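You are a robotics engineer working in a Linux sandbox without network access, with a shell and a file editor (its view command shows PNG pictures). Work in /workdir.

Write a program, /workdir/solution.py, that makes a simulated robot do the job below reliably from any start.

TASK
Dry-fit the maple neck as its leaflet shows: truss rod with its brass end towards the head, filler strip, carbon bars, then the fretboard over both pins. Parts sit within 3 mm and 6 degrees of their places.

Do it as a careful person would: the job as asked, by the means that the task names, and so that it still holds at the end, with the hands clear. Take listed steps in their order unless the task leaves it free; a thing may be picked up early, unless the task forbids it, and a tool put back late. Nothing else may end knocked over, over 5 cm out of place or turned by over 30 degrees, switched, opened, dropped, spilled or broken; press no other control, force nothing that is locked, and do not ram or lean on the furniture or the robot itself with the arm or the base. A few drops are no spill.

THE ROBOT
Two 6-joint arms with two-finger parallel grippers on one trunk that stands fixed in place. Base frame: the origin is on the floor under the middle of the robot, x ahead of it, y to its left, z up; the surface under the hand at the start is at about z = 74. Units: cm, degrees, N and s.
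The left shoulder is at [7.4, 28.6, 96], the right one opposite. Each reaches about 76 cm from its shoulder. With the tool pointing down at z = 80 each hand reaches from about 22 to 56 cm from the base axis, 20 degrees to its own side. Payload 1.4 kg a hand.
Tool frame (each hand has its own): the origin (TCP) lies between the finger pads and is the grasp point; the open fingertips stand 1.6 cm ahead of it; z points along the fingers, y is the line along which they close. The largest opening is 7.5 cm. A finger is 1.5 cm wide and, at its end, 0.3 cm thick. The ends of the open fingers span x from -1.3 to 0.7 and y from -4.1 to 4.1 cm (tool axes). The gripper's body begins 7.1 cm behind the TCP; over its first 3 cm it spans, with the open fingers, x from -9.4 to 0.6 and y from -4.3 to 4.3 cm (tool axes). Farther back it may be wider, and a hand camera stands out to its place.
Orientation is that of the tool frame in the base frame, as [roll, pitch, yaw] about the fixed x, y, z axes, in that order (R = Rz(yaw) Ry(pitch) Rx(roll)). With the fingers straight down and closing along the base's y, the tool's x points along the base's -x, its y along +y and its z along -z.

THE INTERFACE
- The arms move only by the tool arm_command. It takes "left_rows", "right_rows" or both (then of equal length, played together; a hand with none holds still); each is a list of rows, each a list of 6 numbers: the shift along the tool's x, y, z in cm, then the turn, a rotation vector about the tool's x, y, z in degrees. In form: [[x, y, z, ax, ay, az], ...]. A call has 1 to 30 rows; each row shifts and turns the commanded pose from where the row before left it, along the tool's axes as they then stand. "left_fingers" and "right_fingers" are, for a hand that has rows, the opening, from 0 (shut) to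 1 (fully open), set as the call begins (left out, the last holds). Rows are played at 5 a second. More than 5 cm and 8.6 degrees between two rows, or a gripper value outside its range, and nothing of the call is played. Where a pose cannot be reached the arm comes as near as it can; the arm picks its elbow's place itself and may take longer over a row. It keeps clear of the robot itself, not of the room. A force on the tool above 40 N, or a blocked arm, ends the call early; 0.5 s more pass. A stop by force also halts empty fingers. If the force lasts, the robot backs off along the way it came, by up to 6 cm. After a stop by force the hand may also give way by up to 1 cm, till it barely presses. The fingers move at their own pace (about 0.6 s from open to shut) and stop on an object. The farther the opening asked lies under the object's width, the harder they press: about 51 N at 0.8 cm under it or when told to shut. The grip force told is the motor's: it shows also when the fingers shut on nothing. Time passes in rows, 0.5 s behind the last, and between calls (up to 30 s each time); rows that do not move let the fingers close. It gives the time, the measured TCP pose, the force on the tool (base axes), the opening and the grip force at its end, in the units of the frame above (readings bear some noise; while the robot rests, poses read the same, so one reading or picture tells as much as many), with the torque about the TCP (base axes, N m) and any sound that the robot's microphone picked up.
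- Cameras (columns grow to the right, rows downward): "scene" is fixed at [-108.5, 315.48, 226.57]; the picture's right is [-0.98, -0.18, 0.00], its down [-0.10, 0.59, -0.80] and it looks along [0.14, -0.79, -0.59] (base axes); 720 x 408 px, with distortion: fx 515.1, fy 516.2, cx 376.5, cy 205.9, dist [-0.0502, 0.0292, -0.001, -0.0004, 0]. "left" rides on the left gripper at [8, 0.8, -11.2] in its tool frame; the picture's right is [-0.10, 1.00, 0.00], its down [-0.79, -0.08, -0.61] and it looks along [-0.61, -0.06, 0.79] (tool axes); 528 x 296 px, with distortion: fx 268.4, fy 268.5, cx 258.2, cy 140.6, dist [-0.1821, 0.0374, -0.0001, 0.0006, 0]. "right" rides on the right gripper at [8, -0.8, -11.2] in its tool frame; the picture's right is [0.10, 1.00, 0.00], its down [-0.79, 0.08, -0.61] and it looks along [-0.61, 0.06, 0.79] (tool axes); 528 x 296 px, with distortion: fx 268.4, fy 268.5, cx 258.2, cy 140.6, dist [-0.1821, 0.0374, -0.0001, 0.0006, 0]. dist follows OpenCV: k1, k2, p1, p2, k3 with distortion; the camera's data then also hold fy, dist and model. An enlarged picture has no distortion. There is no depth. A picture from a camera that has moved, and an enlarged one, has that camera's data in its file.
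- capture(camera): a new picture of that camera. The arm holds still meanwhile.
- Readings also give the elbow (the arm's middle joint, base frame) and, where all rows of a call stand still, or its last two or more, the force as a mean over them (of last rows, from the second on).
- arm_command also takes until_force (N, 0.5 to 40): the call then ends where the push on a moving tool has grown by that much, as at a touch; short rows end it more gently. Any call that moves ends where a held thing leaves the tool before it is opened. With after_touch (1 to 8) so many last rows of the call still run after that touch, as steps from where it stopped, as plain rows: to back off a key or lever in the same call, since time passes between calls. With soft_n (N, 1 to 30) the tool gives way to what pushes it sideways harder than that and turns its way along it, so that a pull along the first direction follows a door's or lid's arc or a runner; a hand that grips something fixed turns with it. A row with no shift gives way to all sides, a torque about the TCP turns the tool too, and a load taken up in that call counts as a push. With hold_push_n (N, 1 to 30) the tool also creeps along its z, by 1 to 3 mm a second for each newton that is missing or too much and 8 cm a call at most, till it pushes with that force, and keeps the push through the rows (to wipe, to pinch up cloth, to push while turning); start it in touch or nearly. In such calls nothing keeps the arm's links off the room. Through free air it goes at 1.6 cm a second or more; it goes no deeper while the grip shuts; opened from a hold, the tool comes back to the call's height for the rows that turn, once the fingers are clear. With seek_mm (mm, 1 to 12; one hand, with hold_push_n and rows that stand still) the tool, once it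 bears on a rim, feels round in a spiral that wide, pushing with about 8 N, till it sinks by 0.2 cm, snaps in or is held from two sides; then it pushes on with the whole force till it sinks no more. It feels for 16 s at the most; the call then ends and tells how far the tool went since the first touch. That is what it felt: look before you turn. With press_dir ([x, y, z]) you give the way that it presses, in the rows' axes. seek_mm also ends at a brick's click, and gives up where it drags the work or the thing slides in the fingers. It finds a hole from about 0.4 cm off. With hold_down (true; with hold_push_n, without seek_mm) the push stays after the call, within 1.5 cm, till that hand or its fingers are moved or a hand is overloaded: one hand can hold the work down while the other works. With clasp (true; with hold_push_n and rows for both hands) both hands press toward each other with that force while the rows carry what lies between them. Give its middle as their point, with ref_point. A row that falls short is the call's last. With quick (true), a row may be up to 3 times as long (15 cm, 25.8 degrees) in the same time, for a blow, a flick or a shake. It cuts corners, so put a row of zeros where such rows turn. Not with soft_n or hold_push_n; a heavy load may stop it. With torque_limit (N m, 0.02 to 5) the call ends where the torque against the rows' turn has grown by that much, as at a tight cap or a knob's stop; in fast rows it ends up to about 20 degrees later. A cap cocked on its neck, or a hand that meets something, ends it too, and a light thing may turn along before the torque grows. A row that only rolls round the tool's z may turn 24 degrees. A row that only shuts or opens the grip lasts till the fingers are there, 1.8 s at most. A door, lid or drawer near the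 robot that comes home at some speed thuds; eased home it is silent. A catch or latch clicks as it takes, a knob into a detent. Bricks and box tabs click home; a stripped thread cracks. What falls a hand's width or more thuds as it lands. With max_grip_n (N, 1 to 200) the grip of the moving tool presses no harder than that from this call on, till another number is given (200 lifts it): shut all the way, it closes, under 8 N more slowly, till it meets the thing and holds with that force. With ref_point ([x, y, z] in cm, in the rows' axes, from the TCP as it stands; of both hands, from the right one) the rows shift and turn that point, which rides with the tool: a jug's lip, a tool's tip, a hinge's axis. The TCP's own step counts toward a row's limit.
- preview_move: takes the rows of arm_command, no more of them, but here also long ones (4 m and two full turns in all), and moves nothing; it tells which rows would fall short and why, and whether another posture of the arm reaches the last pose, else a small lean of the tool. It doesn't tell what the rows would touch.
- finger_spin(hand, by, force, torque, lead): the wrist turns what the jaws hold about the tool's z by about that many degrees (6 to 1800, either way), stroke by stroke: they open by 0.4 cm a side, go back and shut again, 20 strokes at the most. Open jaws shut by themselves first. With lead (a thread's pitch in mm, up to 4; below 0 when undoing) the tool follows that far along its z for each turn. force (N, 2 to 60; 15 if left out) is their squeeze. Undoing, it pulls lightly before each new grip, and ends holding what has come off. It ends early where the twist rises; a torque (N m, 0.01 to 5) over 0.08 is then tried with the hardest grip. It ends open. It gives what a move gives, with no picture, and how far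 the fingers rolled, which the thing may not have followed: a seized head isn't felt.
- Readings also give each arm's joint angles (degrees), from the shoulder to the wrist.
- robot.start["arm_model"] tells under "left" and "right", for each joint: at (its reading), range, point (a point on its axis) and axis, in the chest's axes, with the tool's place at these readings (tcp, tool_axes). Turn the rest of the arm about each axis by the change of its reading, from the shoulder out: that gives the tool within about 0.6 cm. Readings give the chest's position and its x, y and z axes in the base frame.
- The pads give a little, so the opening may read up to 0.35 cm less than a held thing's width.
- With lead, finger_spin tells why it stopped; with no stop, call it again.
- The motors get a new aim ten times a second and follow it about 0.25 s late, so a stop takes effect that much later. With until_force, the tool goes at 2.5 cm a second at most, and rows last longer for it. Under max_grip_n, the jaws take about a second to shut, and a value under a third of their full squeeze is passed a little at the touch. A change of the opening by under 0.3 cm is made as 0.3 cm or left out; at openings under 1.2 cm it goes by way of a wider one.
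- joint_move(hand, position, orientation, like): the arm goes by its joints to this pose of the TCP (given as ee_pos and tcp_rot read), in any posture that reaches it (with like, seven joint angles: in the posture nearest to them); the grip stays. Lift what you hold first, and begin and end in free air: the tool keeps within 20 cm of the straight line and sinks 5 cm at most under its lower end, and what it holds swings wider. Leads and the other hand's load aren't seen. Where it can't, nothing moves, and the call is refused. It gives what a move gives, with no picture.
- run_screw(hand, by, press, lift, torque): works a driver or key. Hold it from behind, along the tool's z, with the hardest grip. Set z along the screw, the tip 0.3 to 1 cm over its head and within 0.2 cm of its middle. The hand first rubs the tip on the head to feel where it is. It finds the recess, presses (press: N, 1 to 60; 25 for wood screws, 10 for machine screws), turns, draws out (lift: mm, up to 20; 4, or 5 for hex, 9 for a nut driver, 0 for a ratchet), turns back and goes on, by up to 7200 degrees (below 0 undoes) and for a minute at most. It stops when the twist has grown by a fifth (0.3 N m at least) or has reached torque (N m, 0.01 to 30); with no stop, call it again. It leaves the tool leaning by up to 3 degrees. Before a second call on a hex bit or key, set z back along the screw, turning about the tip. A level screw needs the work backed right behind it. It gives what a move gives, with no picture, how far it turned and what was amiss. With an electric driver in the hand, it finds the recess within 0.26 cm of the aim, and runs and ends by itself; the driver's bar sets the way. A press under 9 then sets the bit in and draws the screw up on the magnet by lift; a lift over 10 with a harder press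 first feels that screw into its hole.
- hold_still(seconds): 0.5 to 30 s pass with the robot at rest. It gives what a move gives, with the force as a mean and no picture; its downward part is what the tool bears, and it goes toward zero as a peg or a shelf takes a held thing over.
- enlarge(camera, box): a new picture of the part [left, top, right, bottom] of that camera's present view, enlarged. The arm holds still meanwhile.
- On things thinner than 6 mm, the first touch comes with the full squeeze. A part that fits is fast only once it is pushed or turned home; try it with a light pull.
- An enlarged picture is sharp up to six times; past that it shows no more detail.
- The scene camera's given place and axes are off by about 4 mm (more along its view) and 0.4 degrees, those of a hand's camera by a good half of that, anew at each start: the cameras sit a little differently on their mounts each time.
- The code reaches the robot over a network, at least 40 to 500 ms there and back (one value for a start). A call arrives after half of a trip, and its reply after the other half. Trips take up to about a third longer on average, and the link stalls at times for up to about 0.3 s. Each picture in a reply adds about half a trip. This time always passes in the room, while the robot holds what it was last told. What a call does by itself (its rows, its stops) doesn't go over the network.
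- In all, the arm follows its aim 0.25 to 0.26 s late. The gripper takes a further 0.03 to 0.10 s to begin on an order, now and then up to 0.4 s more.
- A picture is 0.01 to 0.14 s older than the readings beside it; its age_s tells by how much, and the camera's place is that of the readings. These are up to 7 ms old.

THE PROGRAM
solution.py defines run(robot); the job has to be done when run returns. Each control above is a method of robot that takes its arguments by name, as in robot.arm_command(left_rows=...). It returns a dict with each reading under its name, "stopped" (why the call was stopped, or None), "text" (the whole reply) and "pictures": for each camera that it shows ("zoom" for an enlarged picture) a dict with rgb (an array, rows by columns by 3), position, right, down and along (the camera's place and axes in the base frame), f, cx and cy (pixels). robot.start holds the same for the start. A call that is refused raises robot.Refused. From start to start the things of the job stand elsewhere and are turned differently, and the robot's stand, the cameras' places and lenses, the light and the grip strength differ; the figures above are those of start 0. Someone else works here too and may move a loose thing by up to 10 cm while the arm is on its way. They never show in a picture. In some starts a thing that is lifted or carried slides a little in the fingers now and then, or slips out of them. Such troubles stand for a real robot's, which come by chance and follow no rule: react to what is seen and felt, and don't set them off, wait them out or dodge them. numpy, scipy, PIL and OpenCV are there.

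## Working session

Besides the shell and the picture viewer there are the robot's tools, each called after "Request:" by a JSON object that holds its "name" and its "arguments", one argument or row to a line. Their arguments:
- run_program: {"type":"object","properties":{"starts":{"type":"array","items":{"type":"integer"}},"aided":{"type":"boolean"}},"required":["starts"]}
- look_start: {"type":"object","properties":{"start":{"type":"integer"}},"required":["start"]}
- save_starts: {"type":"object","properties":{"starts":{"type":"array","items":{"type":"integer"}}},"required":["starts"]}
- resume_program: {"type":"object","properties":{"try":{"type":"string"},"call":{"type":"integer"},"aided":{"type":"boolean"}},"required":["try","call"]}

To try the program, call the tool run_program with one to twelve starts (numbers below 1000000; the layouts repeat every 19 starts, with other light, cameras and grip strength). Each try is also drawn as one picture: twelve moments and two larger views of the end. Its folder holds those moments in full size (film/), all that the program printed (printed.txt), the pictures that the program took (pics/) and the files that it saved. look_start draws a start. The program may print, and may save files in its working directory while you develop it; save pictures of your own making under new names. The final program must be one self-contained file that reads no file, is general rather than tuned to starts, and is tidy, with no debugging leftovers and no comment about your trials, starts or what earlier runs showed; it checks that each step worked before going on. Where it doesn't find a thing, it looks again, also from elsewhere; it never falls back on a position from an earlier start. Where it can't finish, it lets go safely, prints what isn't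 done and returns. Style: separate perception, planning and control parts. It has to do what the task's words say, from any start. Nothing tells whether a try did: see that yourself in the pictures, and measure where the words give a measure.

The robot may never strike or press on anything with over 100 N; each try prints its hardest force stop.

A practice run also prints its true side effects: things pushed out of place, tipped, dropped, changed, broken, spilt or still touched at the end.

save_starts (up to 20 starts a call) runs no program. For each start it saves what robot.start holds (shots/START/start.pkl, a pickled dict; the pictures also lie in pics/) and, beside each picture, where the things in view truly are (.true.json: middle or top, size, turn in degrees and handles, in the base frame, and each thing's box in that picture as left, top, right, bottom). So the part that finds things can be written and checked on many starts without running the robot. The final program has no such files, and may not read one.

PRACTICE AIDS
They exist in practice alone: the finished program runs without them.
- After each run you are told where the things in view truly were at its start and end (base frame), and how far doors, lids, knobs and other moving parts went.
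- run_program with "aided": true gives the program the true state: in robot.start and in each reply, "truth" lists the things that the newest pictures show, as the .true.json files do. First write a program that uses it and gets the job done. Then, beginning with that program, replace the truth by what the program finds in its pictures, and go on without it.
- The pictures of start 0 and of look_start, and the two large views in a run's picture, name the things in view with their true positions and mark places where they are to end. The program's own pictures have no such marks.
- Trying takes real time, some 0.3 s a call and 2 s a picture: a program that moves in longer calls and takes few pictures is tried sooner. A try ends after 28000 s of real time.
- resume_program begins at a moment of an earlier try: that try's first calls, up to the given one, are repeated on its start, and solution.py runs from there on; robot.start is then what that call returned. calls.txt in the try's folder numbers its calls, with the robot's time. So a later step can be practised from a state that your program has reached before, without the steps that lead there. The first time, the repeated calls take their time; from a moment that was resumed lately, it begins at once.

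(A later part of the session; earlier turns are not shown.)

```bash
cd /workdir && cat dev/c1_geom.py dev/c2_models.py
```

```text
import itertools

import cv2
import numpy as np
from scipy.spatial import ConvexHull
from scipy.spatial.transform import Rotation

rad = np.radians
HANDS = ("left", "right")
X_AXIS, Y_AXIS, Z_AXIS = np.eye(3)


# ======================================================================================
# Geometry (cm and radians; poses are 4 x 4 matrices, twists are (shift, turn))
# ======================================================================================

def skew(v):
    return np.array([[0, -v[2], v[1]], [v[2], 0, -v[0]], [-v[1], v[0], 0.0]])


def rotation(vector):
    angle = np.linalg.norm(vector)
    if angle < 1e-12:
        return np.eye(3)
    k = skew(np.asarray(vector) / angle)
    return np.eye(3) + np.sin(angle) * k + (1 - np.cos(angle)) * k @ k


def turn_of(matrix):
    return Rotation.from_matrix(matrix[:3, :3]).as_rotvec()


def frame(shift=(0, 0, 0), turn=(0, 0, 0)):
    pose = np.eye(4)
    pose[:3, :3] = turn if np.ndim(turn) == 2 else rotation(turn)
    pose[:3, 3] = shift
    return pose


def inverse(pose):
    return frame(-pose[:3, :3].T @ pose[:3, 3], pose[:3, :3].T)


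def apply(pose, points):
    return np.asarray(points, float) @ pose[:3, :3].T + pose[:3, 3]


def turned_about(point, turn):
    matrix = rotation(turn)
    return frame(point - matrix @ point, matrix)


def adjoint(pose):
    """Maps a twist in the pose's own axes to a twist about the base's origin."""
    r = pose[:3, :3]
    return np.block([[r, skew(pose[:3, 3]) @ r], [np.zeros((3, 3)), r]])


def unit(v):
    return v / (np.linalg.norm(v, axis=-1, keepdims=True) + 1e-12)


def heading(pose):
    return np.arctan2(pose[1, 0], pose[0, 0])


class Hull:
    """A convex solid."""

    def __init__(self, corners):
        self.corners = np.asarray(corners, float)
        planes = ConvexHull(self.corners).equations
        self.planes = planes[np.unique(planes.round(5), axis=0, return_index=True)[1]]

    def blocks(self, eye, points, margin):
        """Which lines of sight from eye to the points pass within margin of the solid."""
        start = self.planes[:, :3] @ eye + self.planes[:, 3] - margin
        rate = (points - eye) @ self.planes[:, :3].T
        at = -start / np.where(np.abs(rate) < 1e-9, 1e-9, rate)
        enter = np.where(rate < 0, at, 0).max(axis=1)
        leave = np.where(rate >= 0, at, 1).min(axis=1)
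        return np.maximum(enter, 0) < np.minimum(leave, 1)

    def distance(self, points):
        """A lower bound of the points' distance; negative inside."""
        return (points @ self.planes[:, :3].T + self.planes[:, 3]).max(axis=1)


def box(xs, ys, zs):
    return Hull([(x, y, z) for x in xs for y in ys for z in zs])


class Chain:
    """Forward and inverse kinematics of one arm."""

    MOVING = [0, 1, 3, 4, 5, 6]
    MASSES = np.array([0, 1.47, 0.98, 0.46, 0.4, 0.8])

    def __init__(self, start, hand):
        model = start["arm_model"][hand]
        chest = frame(start["chest position"], Rotation.from_matrix(np.transpose(start["chest axes"])).as_matrix())
        self.home = rad(model["at"])[self.MOVING]
        self.low, self.high = (rad(model["range"])[self.MOVING] + rad([3, -3])).T
        self.points = apply(chest, model["point"])[self.MOVING]
        self.axes = unit(np.array(model["axis"])[self.MOVING]) @ chest[:3, :3].T
        self.tool = chest @ frame(model["tcp"], Rotation.from_matrix(np.transpose(model["tool_axes"])).as_matrix())
        self.wrist = apply(inverse(self.tool), self.points[4])
        self.reach = np.linalg.norm(np.diff(self.points[1:5], axis=0), axis=1).sum()
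        self.low[2] = max(self.low[2], rad(14))  # the elbow stays on one side of its straight position

    def links(self, q):
        """The tool's pose, and a point and the direction of each joint's axis."""
        pose, points, axes = np.eye(4), [], []
        for point, axis, angle in zip(self.points, self.axes, q - self.home):
            points.append(apply(pose, point))
            axes.append(pose[:3, :3] @ axis)
            pose = pose @ turned_about(point, axis * angle)
        return pose @ self.tool, np.array(points), np.array(axes)

    def forward(self, q):
        return self.links(q)[0]

    def solve(self, pose, q, offsets=0):
        """Joint angles for a tool pose, sought from q; None where it is out of reach."""
        lever = 20.0
        for _ in range(40):
            tool, points, axes = self.links(q + offsets)
            error = np.r_[pose[:3, 3] - tool[:3, 3], lever * turn_of(pose @ inverse(tool))]
            if np.linalg.norm(error) < 2e-3:
                return q
            jac = np.c_[np.cross(axes, tool[:3, 3] - points), lever * axes].T
            step = np.linalg.solve(jac.T @ jac + (0.01 + np.linalg.norm(error)) * np.eye(6), jac.T @ error)
            new = np.clip(q + step * min(1, 0.5 / np.abs(step).max()), self.low, self.high)
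            if np.abs(new - q).max() < 2e-4 * np.linalg.norm(error):
                break
            q = new
        return None

    def weight_torques(self, q):
        tool, p, axes = self.links(q)
        centres = np.array([p[0], (p[1] + p[2]) / 2, (p[2] + p[3]) / 2, (p[3] + p[4]) / 2, p[5],
                            (2 * p[5] + tool[:3, 3]) / 3])
        levers = [self.MASSES[j:] @ (centres[j:] - p[j]) for j in range(6)]
        return (axes * np.cross(levers, -0.0981 * Z_AXIS)).sum(axis=1)

    def balls(self, q):
        """Spheres (x, y, z, radius) that enclose the arm, its gripper and its camera."""
        tool, p, _ = self.links(q)
        links = np.r_[np.linspace(p[1], p[2], 6), np.linspace(p[2], p[3], 6)[1:], [p[4]]]
        hand = np.array([(-4.5, 0, -14, 4.5), (-4.5, -3.5, -8.5, 5), (-4.5, 3.5, -8.5, 5), (3, 0, -12.5, 3),
                         (8, 0, -12, 3.2), (-1.2, -3.3, -2.5, 2.8), (-1.2, 3.3, -2.5, 2.8), (0, -3, 0.5, 1.5),
                         (0, 3, 0.5, 1.5)])
        return np.r_[np.c_[links, np.full(len(links), 4.5)], np.c_[apply(tool, hand[:, :3]), hand[:, 3]]]


def clearance(balls, others):
    distances = np.linalg.norm(balls[:, None, :3] - others[:, :3], axis=2)
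    return (distances - balls[:, None, 3] - others[:, 3]).min()


def pointing_down(facing, lean=0.0, roll=0.0):
    """A tool orientation: the camera faces this heading, the fingers lean toward it and roll round it."""
    return rotation(facing * Z_AXIS) @ rotation(roll * X_AXIS) @ rotation(-lean * Y_AXIS) @ np.diag([-1.0, 1, -1])


def raised(pose, height):
    return frame(height * Z_AXIS) @ pose


# ======================================================================================
# Models of the things. The neck, the board and each strip have their own frame:
# x toward the head, z up, the origin on the top face.
# ======================================================================================

TABLE_Z = 73.95
REST_HEIGHT = 1.2       # the rests hold the parts this far over the table
NECK_HEIGHT = 3.35      # the neck's top face over the table
NECK_LENGTH = 46.0
SIDE_CHANNEL_Y = 1.38
PINS = np.array([(-21.8, 1.9, 0.0), (21.5, -1.5, 0.0)])  # at the heel and at the head
PIN_HEIGHT = 0.62
DOTS = [(14.57, 0), (8.63, 0), (3.34, 0), (-1.37, 0), (-7.5, 1.1), (-7.5, -1.1), (-12.64, 0), (-15.6, 0), (-18.24, 0)]
TIP_Z = 1.6             # the fingertips ahead of the TCP
TIP_X = (-0.5, 0.6)     # the span of their flat end
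FULL_GAP = 7.5

# How the colour (red, green, blue) changes across an edge, toward its left.
ANY_STEP, BRIGHTER, BLUER, YELLOWER = np.array([(0, 0, 0), (0.4, 0.5, 0.1), (-0.7, 0, 0.7), (0.6, 0, -0.6)])


class Shape:
    """The edges of a rigid thing that show in pictures, and the solids that hide what lies behind."""

    def __init__(self, tolerance, solids=()):
        self.tolerance = tolerance  # how far the real edges may lie from these
        self.solids = list(solids)
        self.points, self.along, self.inward, self.step = np.zeros((4, 0, 3))
        self.faces = np.zeros((0, 2, 3))
        self.edge, self.long = np.zeros(0, int), np.zeros(0, bool)

    def add(self, points, along, faces, step, long):
        count = len(points)
        along = np.broadcast_to(along, (count, 3))
        self.points = np.r_[self.points, points]
        self.along = np.r_[self.along, along]
        self.inward = np.r_[self.inward, np.cross(faces[0], along)]
        self.faces = np.r_[self.faces, np.broadcast_to(faces, (count, 2, 3))]
        self.edge = np.r_[self.edge, np.full(count, self.edge.max(initial=-1) + 1)]
        self.step = np.r_[self.step, np.tile(step, (count, 1))]
        self.long = np.r_[self.long, np.full(count, long)]

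    def line(self, a, b, faces=(Z_AXIS, Z_AXIS), step=ANY_STEP):
        """An edge between two faces, of which the first lies on its left."""
        a, b = np.array(a, float), np.array(b, float)
        length = np.linalg.norm(b - a)
        gap = min(0.25 * length, 0.25)
        steps = np.linspace(gap, length - gap, max(3, int(length / 0.12)))
        self.add(a + np.outer(steps / length, b - a), (b - a) / length, faces, step, length > 8)

    def rim(self, corners):
        """The border of a bright top face, which lies on the left of the way round."""
        for a, b in zip(corners, corners[1:] + corners[:1]):
            self.line((*a, 0), (*b, 0), step=BRIGHTER)

    def ring(self, centre, radius, bright_inside):
        angles = np.linspace(0, 2 * np.pi, 12, endpoint=False)
        outward = np.c_[np.cos(angles), np.sin(angles), 0 * angles]
        self.add((*centre[:2], 0) + radius * outward, np.cross(Z_AXIS, outward) * (1 if bright_inside else -1),
                 (Z_AXIS, Z_AXIS), BRIGHTER, False)

    def slab(self, corners, height):
        """All edges of a flat solid whose top face has these corners, counterclockwise."""
        top = np.array([(*corner, 0.0) for corner in corners])
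        down = -height * Z_AXIS
        sides = np.cross(unit(np.roll(top, -1, axis=0) - top), Z_AXIS)
        for a, b, side, side_before in zip(top, np.roll(top, -1, axis=0), sides, np.roll(sides, 1, axis=0)):
            self.line(a, b, (Z_AXIS, side))
            self.line(a + down, b + down, (side, -Z_AXIS))
            self.line(a, a + down, (side, side_before))
        self.solids.append(Hull(np.r_[top, top + down]))


def rectangle(x0, x1, half_width, y=0.0):
    return [(x0, y - half_width), (x1, y - half_width), (x1, y + half_width), (x0, y + half_width)]


def neck_shape():
    outline = [(23, 2.35), (-23, 3.0), (-23, -3.0), (23, -2.35)]
    shape = Shape(0.008, [Hull([(x, y, z) for x, y in outline for z in (-0.06, -NECK_HEIGHT)])])
    slot = [(23, -0.52), (20.4, -0.52), (20.4, -0.36), (-20.6, -0.36), (-20.6, 0.36), (20.4, 0.36), (20.4, 0.52),
            (23, 0.52)]
    shape.rim(outline + slot)
    for y in (-SIDE_CHANNEL_Y, SIDE_CHANNEL_Y):
        shape.rim(rectangle(-18.6, 18.6, 0.31, y)[::-1])
    return shape


def strip_shape(length, width, height):
    shape = Shape(0.025)
    shape.slab(rectangle(-length / 2, length / 2, width / 2), height)
    return shape


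def rod_shape():
    shape = Shape(0.03, [box((19.45, 21.65), (-0.4, 0.4), (-0.95, -0.1))])
    shape.slab(rectangle(-21.65, 19.42, 0.3), 1.0)
    for x, step in ((-20.15, BLUER), (17.95, -BLUER), (19.47, YELLOWER)):  # steel, blue sleeve, steel, brass
        shape.line((x, 0.3, 0), (x, -0.3, 0), step=step)
        shape.line((x, -0.3, 0), (x, -0.3, -1), (-Y_AXIS, -Y_AXIS), step)
        shape.line((x, 0.3, -1), (x, 0.3, 0), (Y_AXIS, Y_AXIS), step)
    return shape


def board_shape():
    shape = Shape(0.015)
    shape.slab([(23, 2.3), (-23, 2.95), (-23, -2.95), (23, -2.3)], 0.6)
    for dot in DOTS:
        shape.ring(dot, 0.305, True)
    for hole in PINS:
        shape.ring(hole, 0.38, True)
        shape.ring(hole, 0.205, False)
    return shape


def fingertip_shape():
    """The outline of the fully open fingers' ends, as the hand's own camera sees it."""
    shape = Shape(0.008)
    for side in (-1, 1):
        for a, b in (((-0.45, 0, 1.6), (0.5, 0, 1.6)), ((-0.65, 0, 1.48), (-1.95, 0, -0.08)),
                     ((0.6, 0.29, 1.5), (0.6, 0.6, -0.2)), ((0.6, 0.02, 1.6), (0.6, 0.2, 1.6))):
            a, b = ((x, side * (y + 3.785), z) for x, y, z in (a, b))
            shape.line(a, b, (-Z_AXIS, X_AXIS))
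    return shape


def finger_solids(side):
    """One finger in the tool's axes, as it stands with the gripper shut."""
    sections = [(TIP_Z, TIP_X[0], 0.28), (-0.5, -2.3, 0.75), (-4.0, -5.2, 2.3), (-7.1, -9.4, 2.4)]
    return [Hull([(x, side * y, z) for z, back, thick in pair for x in (back, 0.6) for y in (0, thick)])
            for pair in zip(sections, sections[1:])]


FINGERS = {side: finger_solids(side) for side in (-1, 1)}
GRIPPER_BODY = box((-9.6, 0.8), (-4.6, 4.6), (-13.0, -6.7))
```

```bash
cd /workdir && cat dev/c3_vision.py dev/c4_belief.py
```

```text
# ======================================================================================
# Perception 1: fitting a shape's edges to a picture
# ======================================================================================

class Picture:
    def __init__(self, data):
        self.rgb = cv2.GaussianBlur(np.asarray(data["rgb"], np.float32), (0, 0), 0.7)
        self.size = np.array(self.rgb.shape[1::-1])
        self.focal = np.array([data["f"], data.get("fy") or data["f"]])
        self.centre = np.array([data["cx"], data["cy"]]) - 0.5
        self.dist = data.get("dist")
        axes = np.transpose([data["right"], data["down"], data["along"]])
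        self.told_pose = frame(data["position"], Rotation.from_matrix(axes).as_matrix())

    def project(self, points):
        """Pixels of points in the camera's axes; far outside the picture for points out of view."""
        xy = points[..., :2] / np.maximum(points[..., 2:], 1e-3)
        r2 = (xy ** 2).sum(axis=-1, keepdims=True)
        if self.dist is not None:
            k1, k2, p1, p2, k3 = self.dist
            r = np.minimum(r2, 3.0)
            skewed = 2 * xy * (xy @ [[p2], [p1]]) + r * [p2, p1]
            xy = xy * (1 + r * (k1 + r * (k2 + r * k3))) + skewed
        return np.where((r2 < 3.0) & (points[..., 2:] > 1), xy * self.focal + self.centre, -1e4)

    def contains(self, pixels, border=0):
        return ((pixels >= border) & (pixels <= self.size - 1 - border)).all(axis=-1)

    def colours(self, pixels):
        flat = pixels.reshape(-1, 2).astype(np.float32)
        grid = np.r_[flat, np.zeros((-len(flat) % 500 + 500, 2), np.float32)].reshape(-1, 500, 2)
        found = cv2.remap(self.rgb, grid, None, cv2.INTER_LINEAR, borderMode=cv2.BORDER_REPLICATE)
        return found.reshape(-1, 3)[:len(flat)].reshape(*pixels.shape[:-1], 3)


class EdgeSamples:
    """Spaced points of a shape's visible edges, with the colour steps found across each of them."""

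    STEP = 0.5  # pixels between the places tried across an edge

    def __init__(self, picture, shape, pose, hidden):
        """pose is the shape's in the camera's axes; hidden tells which points in these axes are covered."""
        points = apply(pose, shape.points)
        pixels = picture.project(points)
        facing = np.einsum("nfk,nk->nf", shape.faces @ pose[:3, :3].T, -unit(points)).max(axis=1) > 0.08
        index = np.flatnonzero(facing & picture.contains(pixels, 4))
        walked = np.cumsum(np.minimum(np.linalg.norm(np.diff(pixels[index], axis=0, prepend=0), axis=1), 20))
        spacing = np.where(shape.long[index], 9, 2.5)
        index = index[(np.diff(walked // spacing, prepend=-1) != 0) | (np.diff(shape.edge[index], prepend=-1) != 0)]
        index = index[~hidden(points[index])]

        self.picture, self.shape, self.index, self.count = picture, shape, index, len(index)
        self.pixels, self.long = pixels[index], shape.long[index]
        self.tangents = unit(self.pixels_at(pose, 0.01 * shape.along[index]) - self.pixels)
        self.normals = self.tangents @ [[0, 1], [-1, 0]]
        inward = self.pixels_at(pose, 0.01 * shape.inward[index]) - self.pixels
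        self.normals *= np.where((inward * self.normals).sum(axis=1) < 0, -1, 1)[:, None]
        self.rates = self.rates_at(pose)
        # The points of one edge err together, so a long edge counts as a few independent points only.
        company = np.bincount(shape.edge[index], minlength=1)[shape.edge[index]]
        self.share = np.minimum(1, np.where(self.long, 4, 2) / np.maximum(company, 1))
        self.error = np.hypot(0.3, shape.tolerance * picture.focal[0] / points[index, 2])

    def pixels_at(self, pose, shift=0):
        return self.picture.project(apply(pose, self.shape.points[self.index] + shift))

    def offsets_at(self, pose):
        return ((self.pixels_at(pose) - self.pixels) * self.normals).sum(axis=1)

    def rates_at(self, pose):
        """How far each point moves across its edge, in pixels, for a twist in the shape's axes."""
        here = self.offsets_at(pose)
        slope = np.transpose([((self.pixels_at(pose, 1e-3 * axis) - self.pixels) * self.normals).sum(axis=1) - here
                              for axis in np.eye(3)]) / 1e-3
        return np.c_[slope, np.cross(self.shape.points[self.index], slope)]

    def scan(self, reach):
        """Finds the steps within reach pixels: their strength (0 to 1) and exact offset for each place tried."""
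        half = int(reach / self.STEP) + 3
        self.places = np.arange(-half, half + 1) * self.STEP
        lines = self.pixels[:, None] + self.places[:, None] * self.normals[:, None]
        sideways = (self.tangents * np.where(self.long, 2.0, 0.6)[:, None])[:, None]
        profile = sum(self.picture.colours(lines + k * sideways) for k in (-1, 0, 1)) / 3
        change = np.gradient(profile, self.STEP, axis=1)
        step = self.shape.step[self.index, None]
        slope = np.where(step.any(axis=2), (change * step).sum(axis=2), np.sqrt((change ** 2).mean(axis=2)))
        before, after = np.roll(slope, 1, axis=1), np.roll(slope, -1, axis=1)
        peak = (slope >= before) & (slope > after) & (slope > 1.2) & self.picture.contains(lines, 1)
        peak[:, [0, -1]] = False
        contrast = np.maximum(slope, 0) / (profile.mean(axis=2) + 25)
        self.strength = peak * contrast ** 2 / (contrast ** 2 + 0.05 ** 2)
        self.exact = self.places + peak * self.STEP * (before - after) / 2 / np.minimum(before + after - 2 * slope, -1e-6)

    def pull(self, width):
        """Tables for each place: how much edge lies within about width pixels, and where."""
        kernel = np.exp(-0.5 * ((self.places[:, None] - self.places) / width) ** 2)
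        amount = self.strength @ kernel
        return amount, (self.strength * self.exact) @ kernel / (amount + 1e-9)

    def look_up(self, table, offsets):
        columns = np.clip(np.rint((offsets - self.places[0]) / self.STEP).astype(int), 0, len(self.places) - 1)
        return table[np.arange(self.count), columns]

    def information(self, weights, rates=None):
        rates = self.rates if rates is None else rates
        return rates.T @ (rates * (weights * self.share / self.error ** 2)[:, None])

    def best_twist(self, mean, spread, starts, reach):
        """Draws each start to the edges near it, and gives the twist that then fits best."""
        self.scan(reach)
        twists, prior = starts, np.linalg.inv(spread)
        squares = (self.rates[:, :, None] * self.rates[:, None, :]).reshape(-1, 36)
        finest = max(0.8, np.median(self.error))
        for width in np.geomspace(max(finest, min(reach / 6, 4)), finest, 3):
            amount, target = self.pull(width)
            for _ in range(3):
                offsets = twists @ self.rates.T
                near = self.look_up(amount, offsets)
                weights = near / (near + 0.25) * np.sqrt(self.share) / width ** 2
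                normal = (weights @ squares).reshape(-1, 6, 6) + prior
                drawn = (weights * self.look_up(target, offsets)) @ self.rates + prior @ mean
                twists = np.linalg.solve(normal, drawn[..., None])[..., 0]
        fit = np.minimum(self.look_up(amount, twists @ self.rates.T), 1) @ np.sqrt(self.share)
        return twists[np.argmax(fit - 0.25 * (((twists - mean) @ prior) * (twists - mean)).sum(axis=1))]

    def match(self):
        """Pairs each point with the step that lies on it, if there is one."""
        self.scan(3 * self.error.max() + 1)
        closeness = self.strength * np.exp(-0.5 * (self.exact / (0.5 + self.error[:, None])) ** 2)
        rows, columns = np.arange(self.count), closeness.argmax(axis=1)
        self.found, self.weights = self.exact[rows, columns], closeness[rows, columns]
        self.quality = np.average(np.minimum(1, 2.5 * self.weights), weights=np.sqrt(self.share))


def fit_shape(picture, shape, pose, spread, hidden):
    """The shape's pose that fits the picture best, near pose (spread: covariance of a twist), and its matches."""
    random = np.random.default_rng(0)
    best, open_spread = pose, spread
    for _ in range(4):
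        samples = EdgeSamples(picture, shape, best, hidden)
        if samples.count < 8:
            return None, None
        doubt = np.sqrt(((samples.rates @ open_spread) * samples.rates).sum(axis=1))
        reach = np.clip(3 * np.percentile(doubt, 95) + 2, 4, 70)
        starts = random.multivariate_normal(np.zeros(6), 1.5 * open_spread, int(np.clip(12 * reach - 40, 4, 400)))
        starts[0] = 0
        back = inverse(best) @ pose
        twist = samples.best_twist(np.r_[back[:3, 3], turn_of(back)], spread, starts, reach)
        best = best @ frame(twist[:3], twist[3:])
        if reach < 6:
            break
        # The long edges are now in place; what they leave open is searched again.
        open_spread = np.linalg.inv(np.linalg.inv(open_spread) + 0.02 * samples.information(samples.long)
                                    + 1e-3 * samples.information(~samples.long))
    samples = EdgeSamples(picture, shape, best, hidden)
    if samples.count < 8:
        return None, None
    samples.match()
    return best, samples


# ======================================================================================
# Perception 2: one estimate (a Kalman filter) of the arms' errors and the things' poses
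# ======================================================================================

class Body:
    """A rigid thing. Its pose is anchor, in its holder's tool axes or the base's, changed by a twist of the state."""

    def __init__(self, name, shape, size=(0, 0, 0), kind=None):
        self.name, self.shape, self.kind = name, shape, kind
        self.length, self.width, self.height = size
        self.anchor, self.holder, self.slot = None, None, None
        self.fitted = False

    def axis(self, count=15):
        return np.linspace(-0.5, 0.5, count)[:, None] * self.length * X_AXIS


class ArmState:
    """What the robot reports of one arm, and where its errors lie in the state."""

    def __init__(self, start, hand, first):
        self.hand, self.chain = hand, Chain(start, hand)
        self.offsets, self.sag, self.play, self.mount = (slice(first + k, first + k + 6) for k in range(0, 24, 6))
        self.read(start)
        self.picture = self.lens = Picture(start["pictures"][hand])
        self.told_mount = inverse(self.told) @ self.picture.told_pose
        self.tips = Body("fingertips", fingertip_shape())
        self.tips.anchor, self.tips.holder = np.eye(4), hand

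    def read(self, reply):
        turn = Rotation.from_euler("xyz", reply[self.hand + "_tcp_rot"], degrees=True).as_matrix()
        self.told = frame(reply[self.hand + "_ee_pos"], turn)
        self.joints = rad(reply[self.hand + "_joint angles"])[Chain.MOVING]
        self.gap = reply[self.hand + "_finger_gap"]
        self.refine_joints()

    def refine_joints(self):
        """The pose is told more finely than the joint angles."""
        finer = self.chain.solve(self.told, self.joints)
        self.joints = self.joints if finer is None else finer


class Belief:
    OFFSET = rad([2.0, 1.5, 1.5, 3.0, 3.0, 3.0])        # joint zero errors
    SAG = rad([0.0, 0.17, 0.1, 0.3, 0.5, 0.0])          # bending for each N m of weight
    SAG_DOUBT = rad([0.01, 0.15, 0.2, 0.5, 1.0, 0.3])
    PLAY = rad([0.2, 0.08, 0.1, 0.15, 0.15, 0.2])       # the part that changes from move to move
    MOUNT = np.r_[[0.2] * 3, rad([0.3] * 3)]

    def __init__(self, start, bodies):
        self.arms = {hand: ArmState(start, hand, 24 * k) for k, hand in enumerate(HANDS)}
        self.bodies = bodies
        for k, body in enumerate(bodies):
            body.slot = slice(48 + 6 * k, 54 + 6 * k)
        self.state = np.zeros(48 + 6 * len(bodies))
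        self.spread = np.eye(len(self.state))
        for arm in self.arms.values():
            self.state[arm.sag] = self.SAG
            for slot, doubt in ((arm.offsets, self.OFFSET), (arm.sag, self.SAG_DOUBT), (arm.play, self.PLAY),
                                (arm.mount, self.MOUNT)):
                self.spread[slot, slot] = np.diag(doubt ** 2)

    # ---- the arms

    def read(self, reply):
        for arm in self.arms.values():
            before = arm.joints
            arm.read(reply)
            kept = np.exp(-np.abs(arm.joints - before).max() / rad(4))
            self.state[arm.play] *= kept
            self.spread[arm.play] *= kept
            self.spread[:, arm.play] *= kept
            self.spread[arm.play, arm.play] += np.diag((1 - kept ** 2) * self.PLAY ** 2)

    def joint_error(self, arm, joints):
        return self.state[arm.offsets] + self.state[arm.play] + self.state[arm.sag] * arm.chain.weight_torques(joints)

    def correction(self, arm, joints):
        """Takes the tool's pose as the robot tells it to its true pose."""
        return arm.chain.forward(joints + self.joint_error(arm, joints)) @ inverse(arm.chain.forward(joints))

    def tool(self, hand):
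        arm = self.arms[hand]
        return self.correction(arm, arm.joints) @ arm.told

    def mount(self, hand):
        arm = self.arms[hand]
        return arm.told_mount @ frame(*self.state[arm.mount].reshape(2, 3))

    def camera(self, hand):
        return self.tool(hand) @ self.mount(hand)

    def tool_rates(self, hand):
        """The twist of the tool, about the base's origin, for each entry of the state."""
        arm = self.arms[hand]
        _, points, axes = arm.chain.links(arm.joints + self.joint_error(arm, arm.joints))
        rates = np.zeros((6, len(self.state)))
        rates[:, arm.offsets] = rates[:, arm.play] = np.c_[np.cross(points, axes), axes].T
        rates[:, arm.sag] = rates[:, arm.play] * arm.chain.weight_torques(arm.joints)
        return rates

    # ---- the things

    def local(self, body):
        return body.anchor @ frame(*self.state[body.slot].reshape(2, 3)) if body.slot else body.anchor

    def pose(self, body):
        return self.tool(body.holder) @ self.local(body) if body.holder else self.local(body)

    def body_rates(self, body):
        rates = self.tool_rates(body.holder) if body.holder else np.zeros((6, len(self.state)))
        if body.slot:
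            rates[:, body.slot] += adjoint(self.pose(body))
        return rates

    def put(self, body, pose, doubt):
        """Forgets what was known of the body; it is now thought to lie at pose."""
        body.anchor, body.holder = pose, None
        self.state[body.slot] = self.spread[body.slot] = self.spread[:, body.slot] = 0
        self.loosen(body, doubt)

    def loosen(self, body, doubt):
        """The body may have moved by about so many cm along and degrees round its own axes."""
        self.spread[body.slot, body.slot] += np.diag(np.r_[doubt[:3], rad(doubt[3:])] ** 2 + 1e-10)

    def hand_over(self, body, holder):
        """From now on the body moves with this hand, or (None) stays where it is."""
        pose, rates = self.pose(body), self.body_rates(body)
        change = np.eye(len(self.state))
        change[body.slot] = adjoint(inverse(pose)) @ (rates - self.tool_rates(holder) if holder else rates)
        self.spread = change @ self.spread @ change.T
        body.anchor, body.holder = inverse(self.tool(holder)) @ pose if holder else pose, holder
        self.state[body.slot] = 0

    def learn(self, rates, surprise, doubt):
        """Takes in a measurement that is linear in the state."""
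        gain = self.spread @ rates.T @ np.linalg.inv(rates @ self.spread @ rates.T + np.diag(np.square(doubt)))
        self.state = self.state + gain @ surprise
        self.spread = self.spread - gain @ rates @ self.spread

    # ---- pictures

    def take(self, hand, data):
        arm = self.arms[hand]
        arm.picture = Picture(data)
        arm.told = arm.picture.told_pose @ inverse(arm.told_mount)
        arm.refine_joints()
        return arm.picture

    def hider(self, hand, bodies=()):
        """A test of which points, in the axes of this hand's camera, are covered by the robot or by these things."""
        camera = self.camera(hand)
        solids = [(self.pose(body), solid, 0.03) for body in bodies for solid in body.shape.solids]
        for arm in self.arms.values():
            tool, margin = self.tool(arm.hand), 0.15 if arm.hand == hand else 0.4
            solids.append((tool, GRIPPER_BODY, margin))
            solids += [(tool @ frame(side * arm.gap / 2 * Y_AXIS), solid, margin)
                       for side in FINGERS for solid in FINGERS[side]]
        solids = [(inverse(pose) @ camera, solid, margin) for pose, solid, margin in solids]

        balls = np.concatenate([arm.chain.balls(arm.joints)[:12 if arm.hand == hand else 17] for arm in self.arms.values()])
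        centres = apply(inverse(camera), balls[:, :3])

        def hidden(points):
            nearest = np.clip(unit(points) @ centres.T, 0, np.linalg.norm(points, axis=1, keepdims=True))
            by_arms = ((centres ** 2).sum(axis=1) - 2 * nearest * (unit(points) @ centres.T) + nearest ** 2 < balls[:, 3] ** 2)
            by_solids = [solid.blocks(pose[:3, 3], apply(pose, points), margin) for pose, solid, margin in solids]
            return by_arms.any(axis=1) | np.any(by_solids, axis=0)
        return hidden

    def relative(self, hand, body):
        """The body's pose in the camera's axes, and its twist there for each entry of the state."""
        pose, camera = self.pose(body), self.camera(hand)
        rates = self.body_rates(body) - self.tool_rates(hand)
        rates[:, self.arms[hand].mount] -= adjoint(camera)
        return inverse(camera) @ pose, adjoint(inverse(pose)) @ rates

    def match(self, hand, body):
        """Seeks the body's edges in the hand's last picture, as far out as it is in doubt."""
        pose, rates = self.relative(hand, body)
        spread = rates @ self.spread @ rates.T + 1e-9 * np.eye(6)
        others = [other for other in self.bodies if other is not body and other.anchor is not None and not other.fitted]
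        hidden = self.hider(hand, others) if body.slot else lambda points: np.zeros(len(points), bool)
        return fit_shape(self.arms[hand].picture, body.shape, pose, spread, hidden)[1]

    def absorb(self, hand, body, samples):
        """Corrects the estimate by matched edges."""
        before = self.state
        for round_ in range(5):
            pose, rates = self.relative(hand, body)
            miss = samples.found - samples.offsets_at(pose)
            weights = samples.weights / (1 + (miss / (2 * samples.error)) ** 2) if round_ > 1 else samples.weights
            moves = samples.rates_at(pose)
            information = samples.information(weights, moves)
            wanted = moves.T @ (weights * samples.share / samples.error ** 2 * miss)
            gain = self.spread @ rates.T @ np.linalg.inv(np.eye(6) + information @ rates @ self.spread @ rates.T)
            self.state = before + gain @ (wanted + information @ rates @ (self.state - before))
        self.spread = self.spread - gain @ information @ rates @ self.spread
        self.spread = (self.spread + self.spread.T) / 2

    def observe(self, hand, body, enough=0.55):
        """Fits the body in the hand's last picture. True if it is there, False if not, None if it is out of view."""
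        samples = self.match(hand, body)
        if samples is None:
            return None
        if samples.quality >= enough:
            self.absorb(hand, body, samples)
        return samples.quality >= enough
```

```bash
cd /workdir && cat dev/c5_find.py dev/c6_plan.py
```

```text
# ======================================================================================
# Perception 3: finding the things in a view from above, made from the pictures
# ======================================================================================

class TopView:
    """Log colours of the table as seen from above, for things at a given height. Rows go along y, columns along x."""

    CELL = 0.23
    CORNER = np.array([5.0, -72.0])
    SHAPE = (628, 348)

    def __init__(self, height):
        rows, columns = np.indices(self.SHAPE)
        self.points = np.dstack([self.CORNER + self.CELL * np.dstack([columns, rows]), np.full(self.SHAPE, height)])
        self.colour = np.zeros((*self.SHAPE, 3), np.float32)
        self.detail = np.zeros(self.SHAPE, np.float32)

    def add(self, picture, camera, hidden):
        """Each place keeps the colour of the picture that shows it in most detail."""
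        points = apply(inverse(camera), self.points)
        pixels = picture.project(points)
        coarse = points[2::4, 2::4]
        covered = hidden(coarse.reshape(-1, 3)).reshape(coarse.shape[:2])
        covered = cv2.resize(covered.astype(np.float32), self.SHAPE[::-1]) > 0
        detail = picture.focal[0] * (camera[2, 3] - self.points[0, 0, 2]) / (points ** 2).sum(axis=2)
        detail *= picture.contains(pixels, 1) & ~covered & (detail > 2.6)
        colour = np.log(picture.colours(pixels) + 10)
        green = (detail > 0) & (colour[..., 1] > colour[..., 0] - 0.02) & (colour @ [0.5, -1, 0.5] < -0.1)
        if green.sum() > 500:
            colour -= np.median(colour[green], axis=0)  # relative to the table, so that the light's tint drops out
            better = detail > self.detail
            self.colour[better], self.detail[better] = colour[better], detail[better]

    def colours_at(self, pose, points):
        cells = np.rint((apply(pose, points)[:, 1::-1] - self.CORNER[::-1]) / self.CELL).astype(int)
        return self.colour[tuple(np.clip(cells, 0, np.subtract(self.SHAPE, 1)).T)]

    def sweep(self, pattern, length, count):
        """The best places for a long straight thing, as (score, pose); pattern rates its cross-section from 0 to 1."""
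        seen = (self.detail > 0).astype(np.float32)
        if not seen.any():
            return []
        centre, radius = cv2.minEnclosingCircle(cv2.findNonZero(seen))
        size, cells = 2 * int(radius) + 41, int(length / self.CELL) | 1
        found = []
        for angle in rad(np.arange(0, 180, 1.5)):
            turn = rotation(angle * Z_AXIS)[:2, :2]
            warp = np.c_[turn, centre - turn @ [size // 2, size // 2]]
            values, known = (cv2.warpAffine(layer, warp, (size, size), flags=cv2.INTER_LINEAR | cv2.WARP_INVERSE_MAP)
                             for layer in (self.colour, seen))
            rating = np.clip(pattern(*cv2.split(cv2.blur(values, (5, 1)))), 0, 1)
            rating = (cv2.dilate(rating, np.ones((3, 1))) - 0.4) * (cv2.erode(known, np.ones((7, 5))) > 0.99)
            inner, outer = (cv2.boxFilter(rating, -1, (n, 1), normalize=False) for n in (cells, cells + 16))
            score = cv2.blur((2 * inner - outer) / (0.6 * cells), (3, 3))
            for _ in range(count):
                _, top, _, (column, row) = cv2.minMaxLoc(score)
                score[max(row - 7, 0):row + 8] = -1
                place = self.CORNER + self.CELL * warp @ [column, row, 1]
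                found.append((top, frame((*place, self.points[0, 0, 2]), angle * Z_AXIS)))
        best = []
        for score, pose in sorted(found, key=lambda item: -item[0]):
            if score > 0.15 and len(best) < count and not any(overlap(pose, other, length) for _, other in best):
                best.append((score, pose))
        return best


def overlap(pose, other, length):
    """Whether two long things would lie along one another."""
    points = apply(inverse(other) @ pose, np.linspace(-0.5, 0.5, 21)[:, None] * length * X_AXIS)
    return ((np.abs(points[:, 1]) < 1.1) & (np.abs(points[:, 0]) < length / 2)).mean() > 0.3


def reversed_pose(pose):
    return pose @ frame(turn=np.pi * Z_AXIS)


def aside(layer, cells):
    return np.roll(layer, cells, axis=0)


def ridge(layer, cells=5):
    return layer - np.maximum(aside(layer, cells), aside(layer, -cells))


def neck_pattern(red, green, blue):
    """Three dark channels between four bright lands."""
    groove = ridge(-(red + green) / 2, 3)
    return np.minimum(groove, np.minimum(aside(groove, 6), aside(groove, -6))) / 0.15


def rod_pattern(red, green, blue):
    return np.minimum(ridge(blue - red), blue - red - 0.15) / 0.25


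def filler_pattern(red, green, blue):
    return np.minimum(ridge(red - green), red - green - 0.25) / 0.2


def bar_pattern(red, green, blue):
    """Black, or grey where it mirrors the light, and not the shaded side of something coloured."""
    colour = cv2.dilate(np.maximum(red - green - 0.5, blue - red - 0.45), np.ones((5, 1)))
    return np.minimum(np.maximum(ridge(-green) / 0.25, ridge(blue - green) / 0.09), -colour / 0.08)


def board_pattern(red, green, blue):
    tint = (red + blue) / 2 - green
    inside = np.minimum(aside(tint, 8), aside(tint, -8))
    return np.minimum(inside - np.maximum(aside(tint, 16), aside(tint, -16)) + 0.04, inside - 0.12) / 0.12


def candidates(view, kind):
    """The poses at which a thing of this kind may lie, the likeliest first."""
    pattern, length, count, least = {
        "neck": (neck_pattern, 37.2, 2, 0.15), "rod": (rod_pattern, 38.1, 2, 0.4), "filler": (filler_pattern, 40.6, 3, 0.4),
        "bar": (bar_pattern, 37.0, 5, 0.4), "board": (board_pattern, NECK_LENGTH, 1, 0.35)}[kind]
    poses = [pose for score, pose in view.sweep(pattern, length, count) if score > least]
    patch = np.array([(x, y, 0) for x in (-0.3, 0, 0.3) for y in (-0.3, 0, 0.3)])

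    def brass(pose):
        return np.sort(view.colours_at(pose, 2 * patch + 21.7 * X_AXIS) @ YELLOWER)[-3:].mean()

    def dots(pose):
        return np.mean([view.colours_at(pose, patch + (*dot, 0))[:, 2].max() for dot in DOTS])

    if kind == "rod":  # the blue sleeve lies off the rod's middle, away from the brass end
        return [max(pose, reversed_pose(pose), key=brass) @ frame(1.1 * X_AXIS) for pose in poses]
    if kind == "board":
        return [max(pose, reversed_pose(pose), key=dots) for pose in poses]
    return poses


# ======================================================================================
# Planning: postures, grasps and viewpoints
# ======================================================================================

class Planner:
    ARM_GAP = 3.0  # between the spheres of the two arms

    def __init__(self, belief, neck):
        self.belief, self.neck = belief, neck

    def posture(self, hand, tool, seed=None):
        """The joint readings at which the tool truly has this pose; None where it is out of reach."""
        arm = self.belief.arms[hand]
        joints = seed
        if np.linalg.norm(apply(tool, arm.chain.wrist) - arm.chain.points[1]) > arm.chain.reach + 1.5:
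            return None
        if seed is None:
            joints = rad([0, 25, 75, 70, 90, 0])
            x, y, _ = tool[:3, 3] - arm.chain.points[0]
            joints[0] = np.arctan2(y, x)
            joints[5] = np.clip((joints[0] - heading(tool)) % (2 * np.pi) - np.pi, -2, 2)
        for _ in range(2):
            if joints is not None:
                joints = arm.chain.solve(tool, joints, self.belief.joint_error(arm, joints))
        return joints

    def balls(self, hand, joints=None):
        """Spheres round the arm and what it holds."""
        arm = self.belief.arms[hand]
        joints = arm.joints if joints is None else joints
        true = joints + self.belief.joint_error(arm, joints)
        balls = [arm.chain.balls(true)]
        for body in self.belief.bodies:
            if body.holder == hand:
                middle = apply(arm.chain.forward(true) @ self.belief.local(body), body.axis())
                balls.append(np.c_[middle, np.full(len(middle), 1 + body.width / 2)])
        return np.concatenate(balls)

    def swept(self, hand, postures):
        """Spheres round the arm on its way from where it is through these postures."""
        way = [self.belief.arms[hand].joints, *postures]
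        return np.concatenate([self.balls(hand, joints) for a, b in zip(way, way[1:] or way)
                               for joints in np.linspace(a, b, 2 + int(np.abs(b - a).max() / rad(10)))])

    def outward(self):
        """The sign of the neck's y on the side away from the robot."""
        return -np.sign(inverse(self.belief.pose(self.neck))[1, 3])

    def in_free_room(self, balls):
        """High over the things, and neither beyond the fretboard's place nor beyond the head."""
        x, y, z = apply(inverse(self.belief.pose(self.neck)), balls[:, :3]).T
        radius = balls[:, 3]
        return (z - radius).min() > 4 and (self.outward() * y + radius).max() < 13 and (x + radius).max() < 39

    def viewpoint(self, hand, target, bearings, avoid=None, distance=26, elevation=40):
        """A posture whose camera sees the target from about one of these bearings, clear of the spheres to avoid."""
        options = []
        for far, high, around, aside in itertools.product((1, 1.2, 1.45, 1.8), (0, 10, -10, 20, -20, -30),
                                                          rad(np.arange(0, 360, 15)), (0, -20, 20)):
            off = min(abs((around - bearing + np.pi) % (2 * np.pi) - np.pi) for bearing in bearings)
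            cost = 2 * (far - 1) + abs(high) / 30 + (off / rad(50)) ** 2 + abs(aside) / 50
            if 24 < elevation + high < 80:
                options.append((cost, distance * far, rad(elevation + high), around, rad(aside)))
        mount = self.belief.mount(hand)
        for _, far, high, around, aside in sorted(options):
            eye = target + far * np.array([np.cos(high) * np.cos(around), np.cos(high) * np.sin(around), np.sin(high)])
            turn = pointing_down(around + np.pi + aside, np.arctan(np.cos(aside) / np.tan(high)) - rad(17))
            if avoid is not None and clearance(np.c_[np.linspace(eye, target, 8)[:-2], np.zeros(6)], avoid) < 0:
                continue
            joints = self.posture(hand, frame(eye - turn @ mount[:3, 3], turn))
            if joints is None or joints[2] < rad(25):
                continue
            balls = self.balls(hand, joints)
            if self.in_free_room(balls[6:]) and (avoid is None or clearance(balls, avoid) > self.ARM_GAP):
                return joints
        return None

    @staticmethod
    def grip(facing, lean, depth):
        """The tool's pose in a part's frame when the fingertips reach this deep below its top, at its middle."""
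        turn = pointing_down(facing, lean)
        corners = np.array([(x, 0, TIP_Z) for x in TIP_X]) @ turn.T
        middle = corners.mean(axis=0)
        return frame((-middle[0], 0, -depth - corners[:, 2].min()), turn)

    def choose_grip(self, poses, depth, hands=HANDS):
        """The hand and grip that can hold a part at all these poses and above them with most ease."""
        best = (np.inf, None, None)
        for hand, facing, lean in itertools.product(hands, (0, np.pi), rad(np.arange(-32, 39, 5.0))):
            grip, cost = self.grip(facing, lean, depth), (lean / rad(25)) ** 2
            chain = self.belief.arms[hand].chain
            for pose, height in itertools.product(poses, (-1, 6)):
                joints = self.posture(hand, raised(pose, height) @ grip) if cost < best[0] else None
                if joints is None:
                    break
                room = np.minimum(joints - chain.low, chain.high - joints)
                cost += np.exp(-room / rad([8, 8, 14, 5, 8, 5])).sum()
            else:
                best = min(best, (cost, hand, grip), key=lambda item: item[0])
        return best[1:]
```

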